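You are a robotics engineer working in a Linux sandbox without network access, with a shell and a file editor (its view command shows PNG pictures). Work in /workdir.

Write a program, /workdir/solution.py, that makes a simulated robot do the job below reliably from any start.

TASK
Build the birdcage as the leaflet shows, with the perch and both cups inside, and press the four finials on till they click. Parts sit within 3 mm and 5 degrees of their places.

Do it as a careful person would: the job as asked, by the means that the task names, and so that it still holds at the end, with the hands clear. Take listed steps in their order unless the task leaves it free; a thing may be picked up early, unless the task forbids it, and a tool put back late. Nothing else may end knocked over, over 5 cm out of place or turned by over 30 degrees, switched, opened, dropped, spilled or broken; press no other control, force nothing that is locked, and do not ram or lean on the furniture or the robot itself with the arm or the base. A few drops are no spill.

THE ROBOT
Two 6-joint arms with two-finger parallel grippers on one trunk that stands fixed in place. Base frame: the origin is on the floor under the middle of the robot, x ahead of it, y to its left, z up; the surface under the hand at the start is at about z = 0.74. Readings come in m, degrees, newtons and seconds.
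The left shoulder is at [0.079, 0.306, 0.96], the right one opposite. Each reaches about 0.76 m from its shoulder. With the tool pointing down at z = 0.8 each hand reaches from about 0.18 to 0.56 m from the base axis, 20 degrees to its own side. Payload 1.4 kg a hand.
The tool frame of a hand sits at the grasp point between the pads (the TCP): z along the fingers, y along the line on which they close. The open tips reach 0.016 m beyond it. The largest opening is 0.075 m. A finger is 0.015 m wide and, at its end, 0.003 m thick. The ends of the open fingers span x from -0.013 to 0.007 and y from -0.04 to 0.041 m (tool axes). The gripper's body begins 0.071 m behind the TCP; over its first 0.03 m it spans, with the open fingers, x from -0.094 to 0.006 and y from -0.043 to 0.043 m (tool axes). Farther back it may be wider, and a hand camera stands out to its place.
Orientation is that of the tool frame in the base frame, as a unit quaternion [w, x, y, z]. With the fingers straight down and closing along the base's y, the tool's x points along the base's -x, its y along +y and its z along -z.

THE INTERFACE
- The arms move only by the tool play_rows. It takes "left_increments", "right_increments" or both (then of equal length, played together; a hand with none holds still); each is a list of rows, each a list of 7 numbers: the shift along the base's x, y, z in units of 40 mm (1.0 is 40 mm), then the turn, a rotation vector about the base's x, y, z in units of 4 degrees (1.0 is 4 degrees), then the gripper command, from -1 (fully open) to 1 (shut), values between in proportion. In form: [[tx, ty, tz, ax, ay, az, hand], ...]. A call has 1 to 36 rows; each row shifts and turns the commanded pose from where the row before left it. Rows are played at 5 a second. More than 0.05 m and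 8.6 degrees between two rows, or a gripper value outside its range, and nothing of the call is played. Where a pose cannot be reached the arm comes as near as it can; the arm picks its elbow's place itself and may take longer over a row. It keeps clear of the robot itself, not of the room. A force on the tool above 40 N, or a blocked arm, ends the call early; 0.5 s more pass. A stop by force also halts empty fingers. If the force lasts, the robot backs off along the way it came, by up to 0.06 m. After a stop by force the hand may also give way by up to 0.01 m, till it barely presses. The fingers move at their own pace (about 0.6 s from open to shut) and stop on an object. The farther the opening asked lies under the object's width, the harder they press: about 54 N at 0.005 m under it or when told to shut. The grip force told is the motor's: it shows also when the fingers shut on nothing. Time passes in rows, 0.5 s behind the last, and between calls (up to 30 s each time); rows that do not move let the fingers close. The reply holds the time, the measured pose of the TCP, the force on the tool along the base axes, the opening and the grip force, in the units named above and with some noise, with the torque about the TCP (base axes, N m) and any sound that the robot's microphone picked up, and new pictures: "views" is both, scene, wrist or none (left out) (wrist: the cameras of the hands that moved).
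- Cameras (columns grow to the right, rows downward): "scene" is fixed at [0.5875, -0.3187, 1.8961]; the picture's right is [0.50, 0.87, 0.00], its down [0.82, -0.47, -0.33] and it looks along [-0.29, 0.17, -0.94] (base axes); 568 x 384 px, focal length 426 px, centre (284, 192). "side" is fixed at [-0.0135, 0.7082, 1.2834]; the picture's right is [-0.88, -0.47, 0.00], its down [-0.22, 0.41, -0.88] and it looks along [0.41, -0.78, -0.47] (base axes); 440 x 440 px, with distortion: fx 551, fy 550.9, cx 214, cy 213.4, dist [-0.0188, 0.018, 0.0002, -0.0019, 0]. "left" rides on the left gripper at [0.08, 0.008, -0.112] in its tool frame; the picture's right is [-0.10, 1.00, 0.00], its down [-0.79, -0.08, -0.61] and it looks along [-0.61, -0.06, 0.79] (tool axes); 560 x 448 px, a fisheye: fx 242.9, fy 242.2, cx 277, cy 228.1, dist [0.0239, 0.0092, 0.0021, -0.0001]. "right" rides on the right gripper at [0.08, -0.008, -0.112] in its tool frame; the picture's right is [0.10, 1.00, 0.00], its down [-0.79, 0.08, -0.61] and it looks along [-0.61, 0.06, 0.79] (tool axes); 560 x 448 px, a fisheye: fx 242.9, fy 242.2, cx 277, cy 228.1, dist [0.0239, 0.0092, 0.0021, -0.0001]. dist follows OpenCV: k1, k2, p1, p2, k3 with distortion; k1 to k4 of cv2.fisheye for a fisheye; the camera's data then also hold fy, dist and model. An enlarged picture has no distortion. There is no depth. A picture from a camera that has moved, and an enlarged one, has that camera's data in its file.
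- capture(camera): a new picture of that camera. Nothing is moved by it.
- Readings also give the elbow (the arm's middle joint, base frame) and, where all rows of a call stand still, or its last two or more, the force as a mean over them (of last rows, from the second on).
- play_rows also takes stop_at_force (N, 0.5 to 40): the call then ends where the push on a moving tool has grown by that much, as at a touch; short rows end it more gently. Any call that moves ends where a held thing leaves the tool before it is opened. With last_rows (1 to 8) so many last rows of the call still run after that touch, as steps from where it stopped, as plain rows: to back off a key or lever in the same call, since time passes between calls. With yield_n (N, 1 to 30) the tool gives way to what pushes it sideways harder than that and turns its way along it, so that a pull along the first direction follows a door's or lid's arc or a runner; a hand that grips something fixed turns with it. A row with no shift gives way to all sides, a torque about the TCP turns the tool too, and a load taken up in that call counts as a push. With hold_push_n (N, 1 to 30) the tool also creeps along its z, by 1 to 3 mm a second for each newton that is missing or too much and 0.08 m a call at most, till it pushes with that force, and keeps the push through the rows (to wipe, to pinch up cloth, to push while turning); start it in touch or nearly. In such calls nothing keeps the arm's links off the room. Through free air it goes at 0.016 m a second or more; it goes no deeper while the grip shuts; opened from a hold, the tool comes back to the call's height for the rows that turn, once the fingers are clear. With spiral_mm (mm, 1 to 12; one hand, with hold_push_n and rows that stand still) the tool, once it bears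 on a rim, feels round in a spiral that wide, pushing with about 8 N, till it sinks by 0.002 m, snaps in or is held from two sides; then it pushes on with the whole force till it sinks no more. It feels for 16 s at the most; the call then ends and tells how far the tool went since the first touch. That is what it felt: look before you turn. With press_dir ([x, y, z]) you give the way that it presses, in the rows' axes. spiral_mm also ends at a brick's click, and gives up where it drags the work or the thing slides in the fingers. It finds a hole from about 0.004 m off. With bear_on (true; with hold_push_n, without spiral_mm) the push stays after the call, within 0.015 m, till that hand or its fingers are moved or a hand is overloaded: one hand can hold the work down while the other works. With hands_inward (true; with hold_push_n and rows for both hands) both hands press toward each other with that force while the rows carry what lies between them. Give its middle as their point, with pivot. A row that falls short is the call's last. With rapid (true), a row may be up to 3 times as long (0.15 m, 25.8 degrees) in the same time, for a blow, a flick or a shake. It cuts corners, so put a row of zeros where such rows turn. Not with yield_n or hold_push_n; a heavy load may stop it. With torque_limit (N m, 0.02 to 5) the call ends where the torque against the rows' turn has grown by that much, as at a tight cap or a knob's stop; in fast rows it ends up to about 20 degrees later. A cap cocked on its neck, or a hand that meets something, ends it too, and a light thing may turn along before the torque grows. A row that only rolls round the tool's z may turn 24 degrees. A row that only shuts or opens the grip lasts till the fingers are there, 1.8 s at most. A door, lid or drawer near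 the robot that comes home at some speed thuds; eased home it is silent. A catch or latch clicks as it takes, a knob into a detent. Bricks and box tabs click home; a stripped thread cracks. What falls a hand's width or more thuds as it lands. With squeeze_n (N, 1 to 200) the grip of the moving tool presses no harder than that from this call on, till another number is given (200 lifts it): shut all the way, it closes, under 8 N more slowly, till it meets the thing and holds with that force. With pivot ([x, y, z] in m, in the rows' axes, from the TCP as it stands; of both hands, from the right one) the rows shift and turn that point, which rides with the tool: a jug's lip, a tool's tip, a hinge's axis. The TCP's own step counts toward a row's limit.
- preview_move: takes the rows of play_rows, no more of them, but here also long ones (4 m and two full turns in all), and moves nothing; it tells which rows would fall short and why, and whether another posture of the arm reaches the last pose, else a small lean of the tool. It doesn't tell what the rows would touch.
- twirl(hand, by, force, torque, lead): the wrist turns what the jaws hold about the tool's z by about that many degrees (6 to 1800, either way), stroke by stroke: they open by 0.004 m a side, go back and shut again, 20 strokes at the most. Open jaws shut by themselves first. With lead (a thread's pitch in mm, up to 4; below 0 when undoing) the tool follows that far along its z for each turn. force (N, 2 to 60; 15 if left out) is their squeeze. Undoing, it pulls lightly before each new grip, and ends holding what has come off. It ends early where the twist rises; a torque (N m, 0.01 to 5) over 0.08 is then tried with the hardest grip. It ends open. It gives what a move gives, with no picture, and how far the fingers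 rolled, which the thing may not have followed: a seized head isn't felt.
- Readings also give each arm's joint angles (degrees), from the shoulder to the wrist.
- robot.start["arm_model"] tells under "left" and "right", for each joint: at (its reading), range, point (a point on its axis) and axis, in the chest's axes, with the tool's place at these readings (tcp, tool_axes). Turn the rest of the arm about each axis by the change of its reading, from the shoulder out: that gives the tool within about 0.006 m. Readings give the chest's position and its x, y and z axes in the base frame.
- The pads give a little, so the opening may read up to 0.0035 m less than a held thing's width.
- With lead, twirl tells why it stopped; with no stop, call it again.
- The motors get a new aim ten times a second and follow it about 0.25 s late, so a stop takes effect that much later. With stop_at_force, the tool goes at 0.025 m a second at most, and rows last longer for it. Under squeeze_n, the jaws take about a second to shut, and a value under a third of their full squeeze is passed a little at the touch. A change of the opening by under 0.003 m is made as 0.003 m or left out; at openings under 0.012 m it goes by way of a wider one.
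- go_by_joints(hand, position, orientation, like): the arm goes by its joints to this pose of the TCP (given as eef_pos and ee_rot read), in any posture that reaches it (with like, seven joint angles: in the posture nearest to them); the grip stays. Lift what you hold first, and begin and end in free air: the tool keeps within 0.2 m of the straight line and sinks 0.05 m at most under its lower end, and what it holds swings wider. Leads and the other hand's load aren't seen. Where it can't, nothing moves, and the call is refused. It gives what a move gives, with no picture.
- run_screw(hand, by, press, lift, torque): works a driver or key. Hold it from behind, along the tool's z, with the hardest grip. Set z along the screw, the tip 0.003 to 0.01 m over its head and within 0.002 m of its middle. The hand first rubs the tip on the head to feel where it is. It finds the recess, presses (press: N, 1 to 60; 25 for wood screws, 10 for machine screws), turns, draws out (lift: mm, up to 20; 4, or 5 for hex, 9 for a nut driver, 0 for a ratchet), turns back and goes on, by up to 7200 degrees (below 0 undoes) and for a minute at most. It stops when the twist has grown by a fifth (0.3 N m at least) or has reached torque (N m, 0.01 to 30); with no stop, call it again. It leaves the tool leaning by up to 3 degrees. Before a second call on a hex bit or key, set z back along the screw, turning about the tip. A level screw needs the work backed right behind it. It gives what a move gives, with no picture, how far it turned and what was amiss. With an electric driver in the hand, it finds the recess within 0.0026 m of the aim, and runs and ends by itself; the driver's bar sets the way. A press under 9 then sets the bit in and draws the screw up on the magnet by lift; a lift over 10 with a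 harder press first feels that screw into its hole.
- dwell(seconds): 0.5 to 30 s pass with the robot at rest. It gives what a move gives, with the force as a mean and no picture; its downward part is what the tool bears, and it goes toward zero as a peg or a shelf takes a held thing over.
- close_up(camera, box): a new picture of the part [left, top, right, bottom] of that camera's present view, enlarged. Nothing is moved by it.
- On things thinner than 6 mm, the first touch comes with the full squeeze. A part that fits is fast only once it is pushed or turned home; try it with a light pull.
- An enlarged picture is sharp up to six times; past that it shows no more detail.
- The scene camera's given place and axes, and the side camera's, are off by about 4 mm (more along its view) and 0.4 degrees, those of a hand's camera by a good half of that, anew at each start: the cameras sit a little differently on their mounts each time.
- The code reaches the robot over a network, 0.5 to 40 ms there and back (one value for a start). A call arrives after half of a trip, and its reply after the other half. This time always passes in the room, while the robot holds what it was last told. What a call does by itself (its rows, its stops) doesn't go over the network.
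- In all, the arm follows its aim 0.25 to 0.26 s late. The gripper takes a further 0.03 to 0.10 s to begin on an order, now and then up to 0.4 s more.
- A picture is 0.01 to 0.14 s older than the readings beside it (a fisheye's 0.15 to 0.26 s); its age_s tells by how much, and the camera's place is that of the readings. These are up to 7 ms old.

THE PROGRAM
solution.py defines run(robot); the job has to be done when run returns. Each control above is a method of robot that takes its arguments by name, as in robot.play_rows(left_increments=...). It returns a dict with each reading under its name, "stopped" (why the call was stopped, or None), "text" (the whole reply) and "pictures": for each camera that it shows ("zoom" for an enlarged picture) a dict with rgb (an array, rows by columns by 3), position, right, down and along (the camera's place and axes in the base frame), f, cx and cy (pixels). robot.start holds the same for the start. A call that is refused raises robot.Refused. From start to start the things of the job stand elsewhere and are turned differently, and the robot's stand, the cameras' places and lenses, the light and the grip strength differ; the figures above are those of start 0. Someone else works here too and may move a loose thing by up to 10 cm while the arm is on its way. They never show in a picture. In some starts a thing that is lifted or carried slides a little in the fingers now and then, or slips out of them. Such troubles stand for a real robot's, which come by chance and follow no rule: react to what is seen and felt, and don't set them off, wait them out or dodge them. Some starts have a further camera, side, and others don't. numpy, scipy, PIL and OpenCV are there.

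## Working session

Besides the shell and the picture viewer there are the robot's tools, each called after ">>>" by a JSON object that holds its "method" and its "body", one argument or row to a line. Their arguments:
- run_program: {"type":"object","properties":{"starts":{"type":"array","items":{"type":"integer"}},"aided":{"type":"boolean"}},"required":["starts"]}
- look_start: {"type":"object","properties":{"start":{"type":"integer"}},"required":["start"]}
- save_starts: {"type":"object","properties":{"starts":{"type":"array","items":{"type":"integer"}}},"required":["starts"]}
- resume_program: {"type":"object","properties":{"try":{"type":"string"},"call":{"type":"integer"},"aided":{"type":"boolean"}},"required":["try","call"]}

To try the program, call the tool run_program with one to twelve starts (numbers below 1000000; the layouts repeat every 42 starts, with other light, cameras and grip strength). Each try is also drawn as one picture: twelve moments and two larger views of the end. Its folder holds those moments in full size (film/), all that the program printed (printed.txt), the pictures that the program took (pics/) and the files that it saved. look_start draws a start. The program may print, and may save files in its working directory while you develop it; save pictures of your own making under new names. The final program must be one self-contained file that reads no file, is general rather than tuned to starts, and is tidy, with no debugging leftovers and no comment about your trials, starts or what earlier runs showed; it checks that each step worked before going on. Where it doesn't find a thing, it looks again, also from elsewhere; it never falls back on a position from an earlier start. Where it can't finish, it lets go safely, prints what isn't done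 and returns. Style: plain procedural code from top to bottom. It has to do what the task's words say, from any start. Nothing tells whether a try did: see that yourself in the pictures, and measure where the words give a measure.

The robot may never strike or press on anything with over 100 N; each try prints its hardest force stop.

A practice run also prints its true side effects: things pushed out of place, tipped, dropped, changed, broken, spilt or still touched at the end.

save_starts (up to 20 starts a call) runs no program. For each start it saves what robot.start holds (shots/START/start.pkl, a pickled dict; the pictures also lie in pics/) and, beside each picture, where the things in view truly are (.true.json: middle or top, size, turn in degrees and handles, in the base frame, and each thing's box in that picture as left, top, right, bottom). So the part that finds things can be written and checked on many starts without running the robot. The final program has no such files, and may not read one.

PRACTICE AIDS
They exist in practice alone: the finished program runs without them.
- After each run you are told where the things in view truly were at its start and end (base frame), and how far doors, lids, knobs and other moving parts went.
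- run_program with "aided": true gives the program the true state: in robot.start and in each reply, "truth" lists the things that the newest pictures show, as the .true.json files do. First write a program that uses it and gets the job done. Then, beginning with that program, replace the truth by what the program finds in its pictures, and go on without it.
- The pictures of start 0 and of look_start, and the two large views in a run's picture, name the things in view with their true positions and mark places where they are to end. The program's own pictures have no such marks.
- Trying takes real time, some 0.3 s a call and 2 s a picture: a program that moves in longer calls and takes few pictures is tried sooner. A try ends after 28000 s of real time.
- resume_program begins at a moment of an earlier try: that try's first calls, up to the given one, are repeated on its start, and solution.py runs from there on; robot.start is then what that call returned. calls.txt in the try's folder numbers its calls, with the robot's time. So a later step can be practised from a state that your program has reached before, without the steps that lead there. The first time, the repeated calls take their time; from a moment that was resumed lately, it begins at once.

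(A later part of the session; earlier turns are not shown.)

View /workdir/my/a.png

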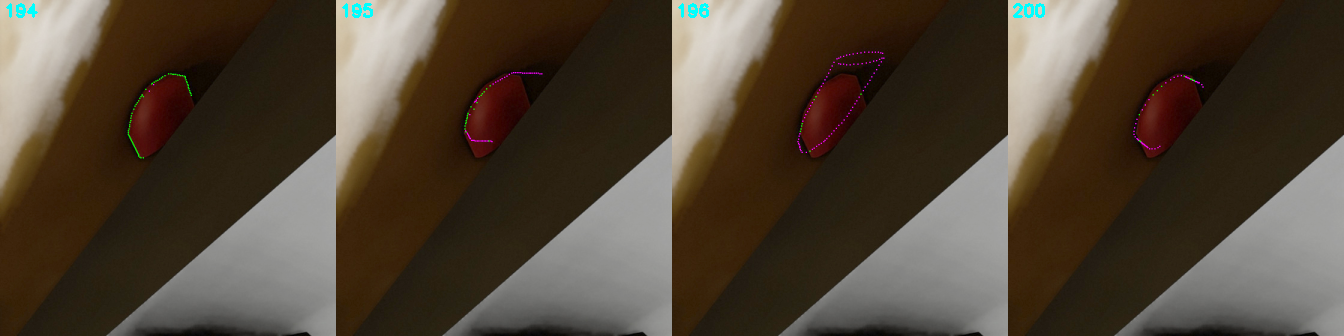

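```bash
cd /workdir; cat src/40_vision.py src/15_colours.py src/20_shapes.py; cat tools/dev.py; ls shots/3 shots/3/pics
```

```text
# ---------------------------------------------------------------- pictures

def camera(picture):
    """A picture with its camera's pose as a matrix."""
    T = np.eye(4)
    u, _, v = np.linalg.svd(np.array([picture['right'], picture['down'], picture['along']]).T)
    T[:3, :3], T[:3, 3] = u @ v, picture['position']
    return dict(picture, T=T, fy=picture.get('fy', picture['f']), model=picture.get('model'), maps={})


def bend(cam, theta):
    return theta * (1 + sum(k * theta ** (2 * i + 2) for i, k in enumerate(cam['dist'])))


def project(cam, points):
    p = (np.asarray(points) - cam['T'][:3, 3]) @ cam['T'][:3, :3]
    if cam['model'] == 'fisheye':
        r = np.hypot(p[..., 0], p[..., 1]) + 1e-12
        xy = p[..., :2] * (bend(cam, np.arctan2(r, p[..., 2])) / r)[..., None]
    else:
        xy = p[..., :2] / np.maximum(p[..., 2:], 1e-4)
    return xy * [cam['f'], cam['fy']] + [cam['cx'] - 0.5, cam['cy'] - 0.5]


def ray(cam, pixels):
    xy = (np.asarray(pixels, float) - [cam['cx'] - 0.5, cam['cy'] - 0.5]) / [cam['f'], cam['fy']]
    r = norm(xy)[..., None] + 1e-12
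    theta = np.arctan(r)
    if cam['model'] == 'fisheye':
        theta = r
        for _ in range(6):
            theta = theta * r / bend(cam, theta)
    return np.concatenate([xy / r * np.sin(theta), np.cos(theta)], -1) @ cam['T'][:3, :3].T


def on_level(cam, pixels, z):
    d = ray(cam, pixels)
    return cam['T'][:3, 3] + d * (z - cam['T'][2, 3]) / np.minimum(d[..., 2:], -1e-6)


def in_frame(cam, pixels, border=3):
    rows, columns = cam['rgb'].shape[:2]
    inside = (pixels > border).all(-1) & (pixels < [columns - 1 - border, rows - 1 - border]).all(-1)
    if cam['model'] == 'fisheye':
        inside &= norm(pixels - [cam['cx'], cam['cy']]) < 272 - border
    return inside


def colour_map(cam, colour):
    """How well each pixel fits a material's colour, from 0 to 1."""
    if colour not in cam['maps']:
        if 'hsv' not in cam['maps']:
            smooth = cv2.GaussianBlur(cam['rgb'].astype(np.float32), (0, 0), 0.8)
            cam['maps']['hsv'] = cv2.cvtColor(smooth / 255, cv2.COLOR_RGB2HSV)
        hue, saturation, value = cv2.split(cam['maps']['hsv'])
        middle, width, soft, least, most, darkest, brightest = HUES[colour]
        like = np.clip((width - np.abs(wrap(hue - middle, 360))) / soft + 1, 0, 1)
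        like *= np.clip(np.minimum(saturation - least, most - saturation) / 0.1 + 1, 0, 1)
        like *= np.clip(np.minimum(value / darkest, brightest / (value + 1e-3)) * 2 - 1, 0, 1)
        cam['maps'][colour] = like.astype(np.float32)
    return cam['maps'][colour]


def toned(cam):
    """The picture on a scale that gives edges in the shade their due."""
    if 'toned' not in cam['maps']:
        cam['maps']['toned'] = cv2.GaussianBlur(np.sqrt(cam['rgb'].astype(np.float32) + 6), (0, 0), 0.7)
    return cam['maps']['toned']


def sample(image, pixels):
    flat = pixels.reshape(len(pixels), -1, 2).astype(np.float32)
    values = cv2.remap(image, flat[..., 0], flat[..., 1], cv2.INTER_LINEAR, borderMode=cv2.BORDER_REPLICATE)
    return values.reshape(pixels.shape[:-1] + image.shape[2:])


# ---------------------------------------------------------------- fitting shapes to pictures

def hidden(eye, points, bodies, grow=-0.25 * MM):
    """Which points the bodies, as (shape, pose), hide from the eye."""
    result = np.zeros(len(points), bool)
    for part, T in bodies:
        back = inv(T)
        start = apply(back, eye)
        way = apply(back, points) - start
        length2 = (way * way).sum(1)
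        for s in part['solids']:
            to = s['middle'] - start
            along = np.clip(way @ to / length2, 0, 1)
            near = np.nonzero((norm(along[:, None] * way - to) < s['radius'] + abs(grow)) & ~result)[0]
            if len(near):
                height = s['planes'][:, :3] @ start + s['planes'][:, 3] - grow - part.get('blur', 0)
                rate = way[near] @ s['planes'][:, :3].T
                t = -height / np.where(np.abs(rate) < 1e-12, 1e-12, rate)
                first = np.where(rate < 0, t, 0).max(1)
                last = np.where(rate >= 0, t, 1).min(1)
                result[near] = (first < last) & (first < 1) & (first > 0)
    return result


def outline_points(eye, part, T):
    """Points of a body's edges that face the eye: place, tangent, way into the material, colour."""
    e = apply(inv(T), eye)
    p, tangent, n1, n2, colour = np.split(part['edges'], [3, 6, 9, 12], 1)
    view = unit(e - p)
    f1, f2 = (view * n1).sum(1), (view * n2).sum(1)
    front, back = np.where((f1 > f2)[:, None], n1, n2), np.where((f1 > f2)[:, None], n2, n1)
    inward = -unit(back - front * (back * front).sum(1, keepdims=True))
    blunt = (n1 * n2).sum(1) > 0.8      # such an edge shows only as an outline
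    rows = [np.c_[p, tangent, inward, colour][np.where(blunt, f1 * f2 < 0, np.maximum(f1, f2) > 0.08)]]
    middle, axis, r, nr, nz, colour = np.split(part['turned'], [3, 6, 7, 8, 9], 1)
    height = ((e - middle) * axis).sum(1, keepdims=True)
    across = e - middle - height * axis
    cosine = (r - nz * height / np.maximum(nr, 1e-6)) / (norm(across)[:, None] + 1e-9)
    sine = np.sqrt(np.maximum(1 - cosine ** 2, 0))
    for sign in (1, -1):
        out = unit(across) * cosine + np.cross(axis, unit(across)) * sine * sign
        p, normal = middle + r * out, nr * out + nz * axis
        rows.append(np.c_[p, unit(np.cross(normal, e - p)), -normal, colour][sine[:, 0] > 0.1])
    rows = np.vstack(rows)
    rows[:, :3] = apply(T, rows[:, :3])
    rows[:, 3:6], rows[:, 6:9] = rows[:, 3:6] @ T[:3, :3].T, rows[:, 6:9] @ T[:3, :3].T
    return rows


def expected_edges(cam, bodies, others, twists):
    """Where a picture should show the bodies' edges, and how the twists would move them."""
    eye = cam['T'][:3, 3]
    rows = np.vstack([outline_points(eye, part, T) for part, T in bodies])
    rows = rows[in_frame(cam, project(cam, rows[:, :3]))]
    rows = rows[~hidden(eye, rows[:, :3], bodies + others)]
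    p = rows[:, :3]
    pixels = project(cam, p)
    slope = np.stack([project(cam, p + 1e-5 * a) - pixels for a in (X, Y, Z)], -1) / 1e-5
    along = np.einsum('nij,nj->ni', slope, rows[:, 3:6])
    across = unit(along)[:, ::-1] * [1, -1]
    across *= np.sign(np.einsum('nij,nj,ni->n', slope, rows[:, 6:9], across) + 1e-12)[:, None]
    motion = twists[None, :, :3] + np.cross(twists[None, :, 3:], p[:, None])
    keep = norm(along) > 0.2 * np.linalg.norm(slope, axis=(1, 2))
    return {'pixels': pixels[keep], 'across': across[keep], 'colour': rows[keep, 9].astype(int),
            'moves': np.einsum('nij,nmj->nim', slope, motion)[keep]}


def edge_maps(cam, colour, level):
    """For 16 directions, how strong an edge with this colour on its inner side lies near each spot."""
    key = (colour, level)
    if key not in cam['maps']:
        if level == 0:
            gx, gy = (cv2.Sobel(toned(cam), cv2.CV_32F, *d, scale=0.125) for d in ((1, 0), (0, 1)))
            xx, xy, yy = (gx * gx).sum(-1), (gx * gy).sum(-1), (gy * gy).sum(-1)
            total, like, maps = xx + yy + 1e-9, colour_map(cam, COLOURS[colour]), []
            broad = np.sqrt(sum((cv2.GaussianBlur(g, (0, 0), 2.5) ** 2).sum(-1) for g in (gx, gy)))
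            sharp = np.maximum(np.sqrt(total) - broad, 0) * 1.5
            strength = sharp ** 2 / (sharp ** 2 + FAINT ** 2)
            for c, s in zip(np.cos(np.arange(16) * np.pi / 8), np.sin(np.arange(16) * np.pi / 8)):
                share = (c * c * xx + 2 * c * s * xy + s * s * yy) / total
                inner = np.roll(like, (-round(2 * s), -round(2 * c)), (0, 1))
                outer = np.roll(like, (round(2 * s), round(2 * c)), (0, 1))
                share *= share
                maps.append(cv2.convertScaleAbs(strength * share * share * (0.1 + inner * (0.9 - 0.3 * outer)),
                                                alpha=FULL_EDGE))
        else:
            finer = edge_maps(cam, colour, level - 1)
            maps = [cv2.dilate(m, np.ones((2, 2)), anchor=(0, 0))[::2, ::2].copy() for m in finer['sharp']]
        soft = [cv2.scaleAdd(m, 0.3, cv2.GaussianBlur(cv2.dilate(m, np.ones((3, 3))), (0, 0), 0.8)) for m in maps]
        cam['maps'][key] = {'sharp': maps, 'soft': np.array(soft)}
    return cam['maps'][key]


def match(cam, e, pick, guesses, level):
    """For each guess of the twists' amounts, how many of the picked edges then lie on the picture's."""
    score = np.zeros(len(guesses))
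    for colour in np.unique(e['colour'][pick]):
        k = pick[e['colour'][pick] == colour]
        maps = edge_maps(cam, colour, level)['soft']
        bins = np.round(np.arctan2(e['across'][k, 1], e['across'][k, 0]) / (np.pi / 8)).astype(int) % 16
        u, v = (np.clip((e['pixels'][k, i] + 0.5 + guesses @ e['moves'][k, i].T) / 2 ** level,
                        0, maps.shape[2 - i] - 1).astype(int) for i in (0, 1))
        score += maps[bins, v, u].sum(1) / FULL_EDGE
    return score


def search(views, count=600):
    """The amounts of the twists that lay the expected edges best on the pictures' edges."""
    picks = [RNG.permutation(len(e['pixels']))[:260] for _, e in views]
    moves = np.vstack([np.einsum('ni,nim->nm', e['across'][k], e['moves'][k]) for (_, e), k in zip(views, picks)])
    metric = moves.T @ moves / len(moves)
    size = len(metric)
    top = int(np.clip(np.log2(np.sqrt(np.trace(metric)) / 1.5 + 1e-9), 0, 4))
    guesses = np.vstack([np.zeros(size), RNG.normal(size=(3 * count, size)) * 1.2])
    for level in [top] + list(range(top, -1, -1)) + [0]:
        score = -0.004 * (guesses ** 2).sum(1)
        score += sum(match(cam, e, pick, guesses, level) for (cam, e), pick in zip(views, picks)) / len(moves)
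        best = guesses[np.argsort(-score)[:count // 15]]
        spread = np.linalg.cholesky(inv(metric * size / (1.3 * 2 ** level) ** 2 + 3 * np.eye(size)))
        steps = RNG.normal(size=(count, size)) @ spread.T * RNG.uniform(0.3, 1.2, (count, 1))
        guesses = np.vstack([best, best[(RNG.random(count) ** 2 * len(best)).astype(int)] + steps])
    return best[0]


def measure(cam, e, span):
    """How far across each expected edge the picture's edge lies (pixels), and how clear it is."""
    steps = np.arange(-span - 4, span + 4.1, 0.5)
    along = e['across'][:, ::-1] * [1, -1]
    spots = e['pixels'][:, None] + steps[:, None] * e['across'][:, None]
    profile = sum(sample(toned(cam), spots + k * along[:, None]) for k in (-2, -1, 0, 1, 2)) / 5
    slope = norm(profile[:, 2:] - profile[:, :-2])
    inner = np.zeros(spots.shape[:2])
    for colour in np.unique(e['colour']):
        k = e['colour'] == colour
        inner[k] = sample(colour_map(cam, COLOURS[colour]), spots[k] + 2 * e['across'][k, None])
    a, b, c = slope[:, 5:-7], slope[:, 6:-6], slope[:, 7:-5]
    sharp = np.maximum(b - np.minimum(slope[:, :-12], slope[:, 12:]), 0) * 1.2
    offset = steps[7:-7] + 0.25 * (a - c) / np.minimum(a - 2 * b + c, -1e-9)
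    clear = ((b >= a) & (b > c)) * sharp ** 2 / (sharp ** 2 + FAINT ** 2) * (0.25 + 0.75 * inner[:, 7:-7])
    pick = (clear * b ** 0.3 * np.exp(-(steps[7:-7] / span) ** 2)).argmax(1)
    rows = np.arange(len(pick))
    return np.clip(offset[rows, pick], -span - 1, span + 1), clear[rows, pick]


def fit(cams, bodies, twists, others=()):
    """Move the bodies together, along the twists, onto their edges in the pictures.

    Gives the motion, the share of the edges that were found, their number and what is still unsure."""
    amounts, size = np.zeros(len(twists)), len(twists)
    result = {'move': np.eye(4), 'share': 0.0, 'count': 0, 'unsure': twists, 'twist': np.zeros(6)}
    for span in (0, 0, 3, 2, 1.5, 1.5):        # two wide searches, then ever closer measurements
        move = twist(amounts @ twists)
        moved = [(part, move @ T) for part, T in bodies]
        views = [(cam, expected_edges(cam, moved, list(others) + cam.get('screens', []), twists)) for cam in cams]
        views = [(cam, e) for cam, e in views if len(e['pixels']) > 3]
        if sum(len(e['pixels']) for _, e in views) < 12:
            return result
        if span == 0:
            scale = 0.35 if amounts.any() else 1.0
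            amounts = amounts + scale * search([(cam, dict(e, moves=e['moves'] * scale)) for cam, e in views])
            continue
        offset, clear = np.hstack([measure(cam, e, span) for cam, e in views])
        moves = np.vstack([np.einsum('ni,nim->nm', e['across'], e['moves']) for _, e in views])
        step = np.zeros(size)
        for width in (span, span / 2, span / 3, span / 3):
            weight = clear / (1 + ((offset - moves @ step) / width) ** 2) ** 2 / PIXEL_NOISE ** 2
            information = (moves.T * weight) @ moves + np.eye(size)
            step = np.linalg.solve(information, moves.T @ (weight * offset) - amounts)
        amounts = amounts + step
    found = clear * (np.abs(offset - moves @ step) < 0.9)
    return {'move': twist(amounts @ twists), 'share': found.mean(), 'count': len(found), 'twist': amounts @ twists,
            'unsure': np.linalg.cholesky(inv(information)).T @ twists}


# ---------------------------------------------------------------- how the materials look

# Hue, its half width and soft rim (degrees); least and most saturation; least and most brightness.
HUES = {'teal': (176, 28, 14, 0.2, 1.0, 0.06, 9), 'red': (0, 12, 8, 0.5, 1.0, 0.06, 9),
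        'blue': (228, 20, 12, 0.25, 1.0, 0.02, 9), 'yellow': (39, 11, 8, 0.62, 1.0, 0.1, 9),
        'wood': (27, 8, 6, 0.42, 1.0, 0.08, 9), 'cream': (45, 180, 1, 0.0, 0.42, 0.3, 9),
        'brown': (14, 14, 8, 0.3, 0.8, 0.03, 0.7), 'black': (0, 180, 1, 0.0, 1.0, 0.001, 0.22),
        'tenon': (50, 35, 25, 0.22, 1.0, 0.06, 9)}      # wood in the light that the teal floor throws back
COLOURS = list(HUES)
FAINT = 0.12         # an edge of this slope counts half
FULL_EDGE = 190      # the value of a clear edge in the 8-bit edge maps
PIXEL_NOISE = 1.0


# ---------------------------------------------------------------- shapes (in mm)

def shape():
    """Solids hide things, blocks are kept clear of; edges and turned outlines show in pictures."""
    return {'solids': [], 'blocks': [], 'edges': [], 'turned': []}


def solid(part, corners):
    corners = np.array(corners, float) * MM
    planes = np.unique(ConvexHull(corners).equations.round(6), axis=0)
    middle = (corners.min(0) + corners.max(0)) / 2
    part['solids'].append({'planes': planes, 'corners': corners, 'middle': middle,
                           'radius': norm(corners - middle).max()})


def edge(part, a, b, face1, face2, colour, step=3.0):
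    """A straight outer edge between two faces, given by their normals."""
    a, b = np.array(a, float), np.array(b, float)
    count = max(3, int(norm(b - a) / step))
    for s in (np.arange(count) + 1) / (count + 1):
        part['edges'].append(np.r_[(a + s * (b - a)) * MM, unit(b - a), face1, face2, COLOURS.index(colour)])


def box(part, low, high, colour=None, step=3.0, skip=()):
    """A box; with a colour it has edges too, except round the faces in skip (as '-z')."""
    solid(part, list(itertools.product(*zip(low, high))))
    for k in range(3 if colour else 0):
        i, j = (k + 1) % 3, (k + 2) % 3
        for si, sj in itertools.product((0, 1), repeat=2):
            if '-+'[si] + 'xyz'[i] in skip or '-+'[sj] + 'xyz'[j] in skip:
                continue
            a, b = np.array(low, float), np.array(high, float)
            a[i] = b[i] = (low, high)[si][i]
            a[j] = b[j] = (low, high)[sj][j]
            edge(part, a, b, np.eye(3)[i] * (2 * si - 1), np.eye(3)[j] * (2 * sj - 1), colour, step)


def outline(part, corners, z, face, colour, step=3.0):
    """The rim of a level face: its corners go round with the material on their left."""
    for a, b in zip(corners, corners[1:] + corners[:1]):
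        edge(part, (*a, z), (*b, z), face, unit(np.array([b[1] - a[1], a[0] - b[0], 0.0])), colour, step)


def square_hole(part, x, y, z, width, colour):
    h = width / 2
    outline(part, [(x - h, y - h), (x - h, y + h), (x + h, y + h), (x + h, y - h)], z, Z, colour, 2.0)


def circle(part, middle, radius, face, wall, colour, count=24, axis=Z):
    """A round edge; face and wall are normals as (outward, along the axis)."""
    u = np.roll(axis, 1)
    for a in np.arange(count) * 2 * np.pi / count:
        out = u * np.cos(a) + np.cross(axis, u) * np.sin(a)
        part['edges'].append(np.r_[(np.array(middle) + radius * out) * MM, np.cross(axis, out),
                                   face[0] * out + face[1] * axis, wall[0] * out + wall[1] * axis,
                                   COLOURS.index(colour)])


def turned(part, middle, profile, colour, axis=Z, step=1.5):
    """A convex body of revolution; profile lists (radius, height) from its foot up."""
    u, profile = np.roll(axis, 1), np.array(profile, float)
    ring = [u * np.cos(a) + np.cross(axis, u) * np.sin(a) for a in np.arange(12) * np.pi / 6]
    solid(part, [np.array(middle) + r * out + h * axis for r, h in profile for out in ring])
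    for a, b in zip(profile, profile[1:]):
        count = max(1, int(norm(b - a) / step))
        normal = unit(np.array([b[1] - a[1], a[0] - b[0]]))
        for s in (np.arange(count) + 0.5) / count:
            r, h = a + s * (b - a)
            part['turned'].append(np.r_[(np.array(middle) + h * axis) * MM, axis, r * MM, normal,
                                        COLOURS.index(colour)])


def finish(part, *blocks):
    part['blocks'] = np.array(blocks, float).reshape(-1, 2, 3) * MM
    part['edges'] = np.array(part['edges']).reshape(-1, 13)
    part['turned'] = np.array(part['turned']).reshape(-1, 10)
    return part


import glob,sys,pickle,time,json,os
sys.path.insert(0,'/workdir/tools')
for f in sorted(glob.glob('/workdir/src/*.py')): exec(compile(open(f).read(),f,'exec'))
from mont import mont
from truth import truth
np.set_printoptions(precision=4,suppress=True,linewidth=200)
def draw(cam,bodies,others=(),scale=1,im=None,col=(255,0,255),meas=False):
    if im is None: im=cv2.resize(cam['rgb'][...,::-1].copy(),None,fx=scale,fy=scale,interpolation=cv2.INTER_CUBIC)
    e=expected_edges(cam,list(bodies),list(others)+cam.get('screens',[]),np.eye(6))
    if not len(e['pixels']): return im
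    o,c=measure(cam,e,2)
    for p,oo,cc in zip(e['pixels'],o,c):
        k=col if not meas else ((0,255,0) if abs(oo)<.9 and cc>.4 else (0,0,255))
        x,y=((p+.5)*scale-.5).round().astype(int); im[max(y,0):y+1+(scale>1),max(x,0):x+1+(scale>1)]=k
    return im
_IDX={}
def refit(run,n):
    """inputs of fit number n of a run: cams,bodies,twists,others,wide,result"""
    run='/workdir/runs/'+run
    if run not in _IDX:
        _IDX[run]=(pickle.load(open(run+'/fits.pkl','rb')),{int(cv2.imread(f)[::4,::4].sum()):f for f in glob.glob(run+'/pics/*.png')})
    F,I=_IDX[run]; c,*rest=F[n]
    return ([dict(x,rgb=cv2.imread(I[x['sum']])[...,::-1].copy(),maps={}) for x in c],*rest)
shots/3:
pics
start.pkl

shots/3/pics:
000_left.json
000_left.png
000_left.true.json
000_right.json
000_right.png
000_right.true.json
000_scene.json
000_scene.png
000_scene.true.json
000_side.json
000_side.png
000_side.true.json
```

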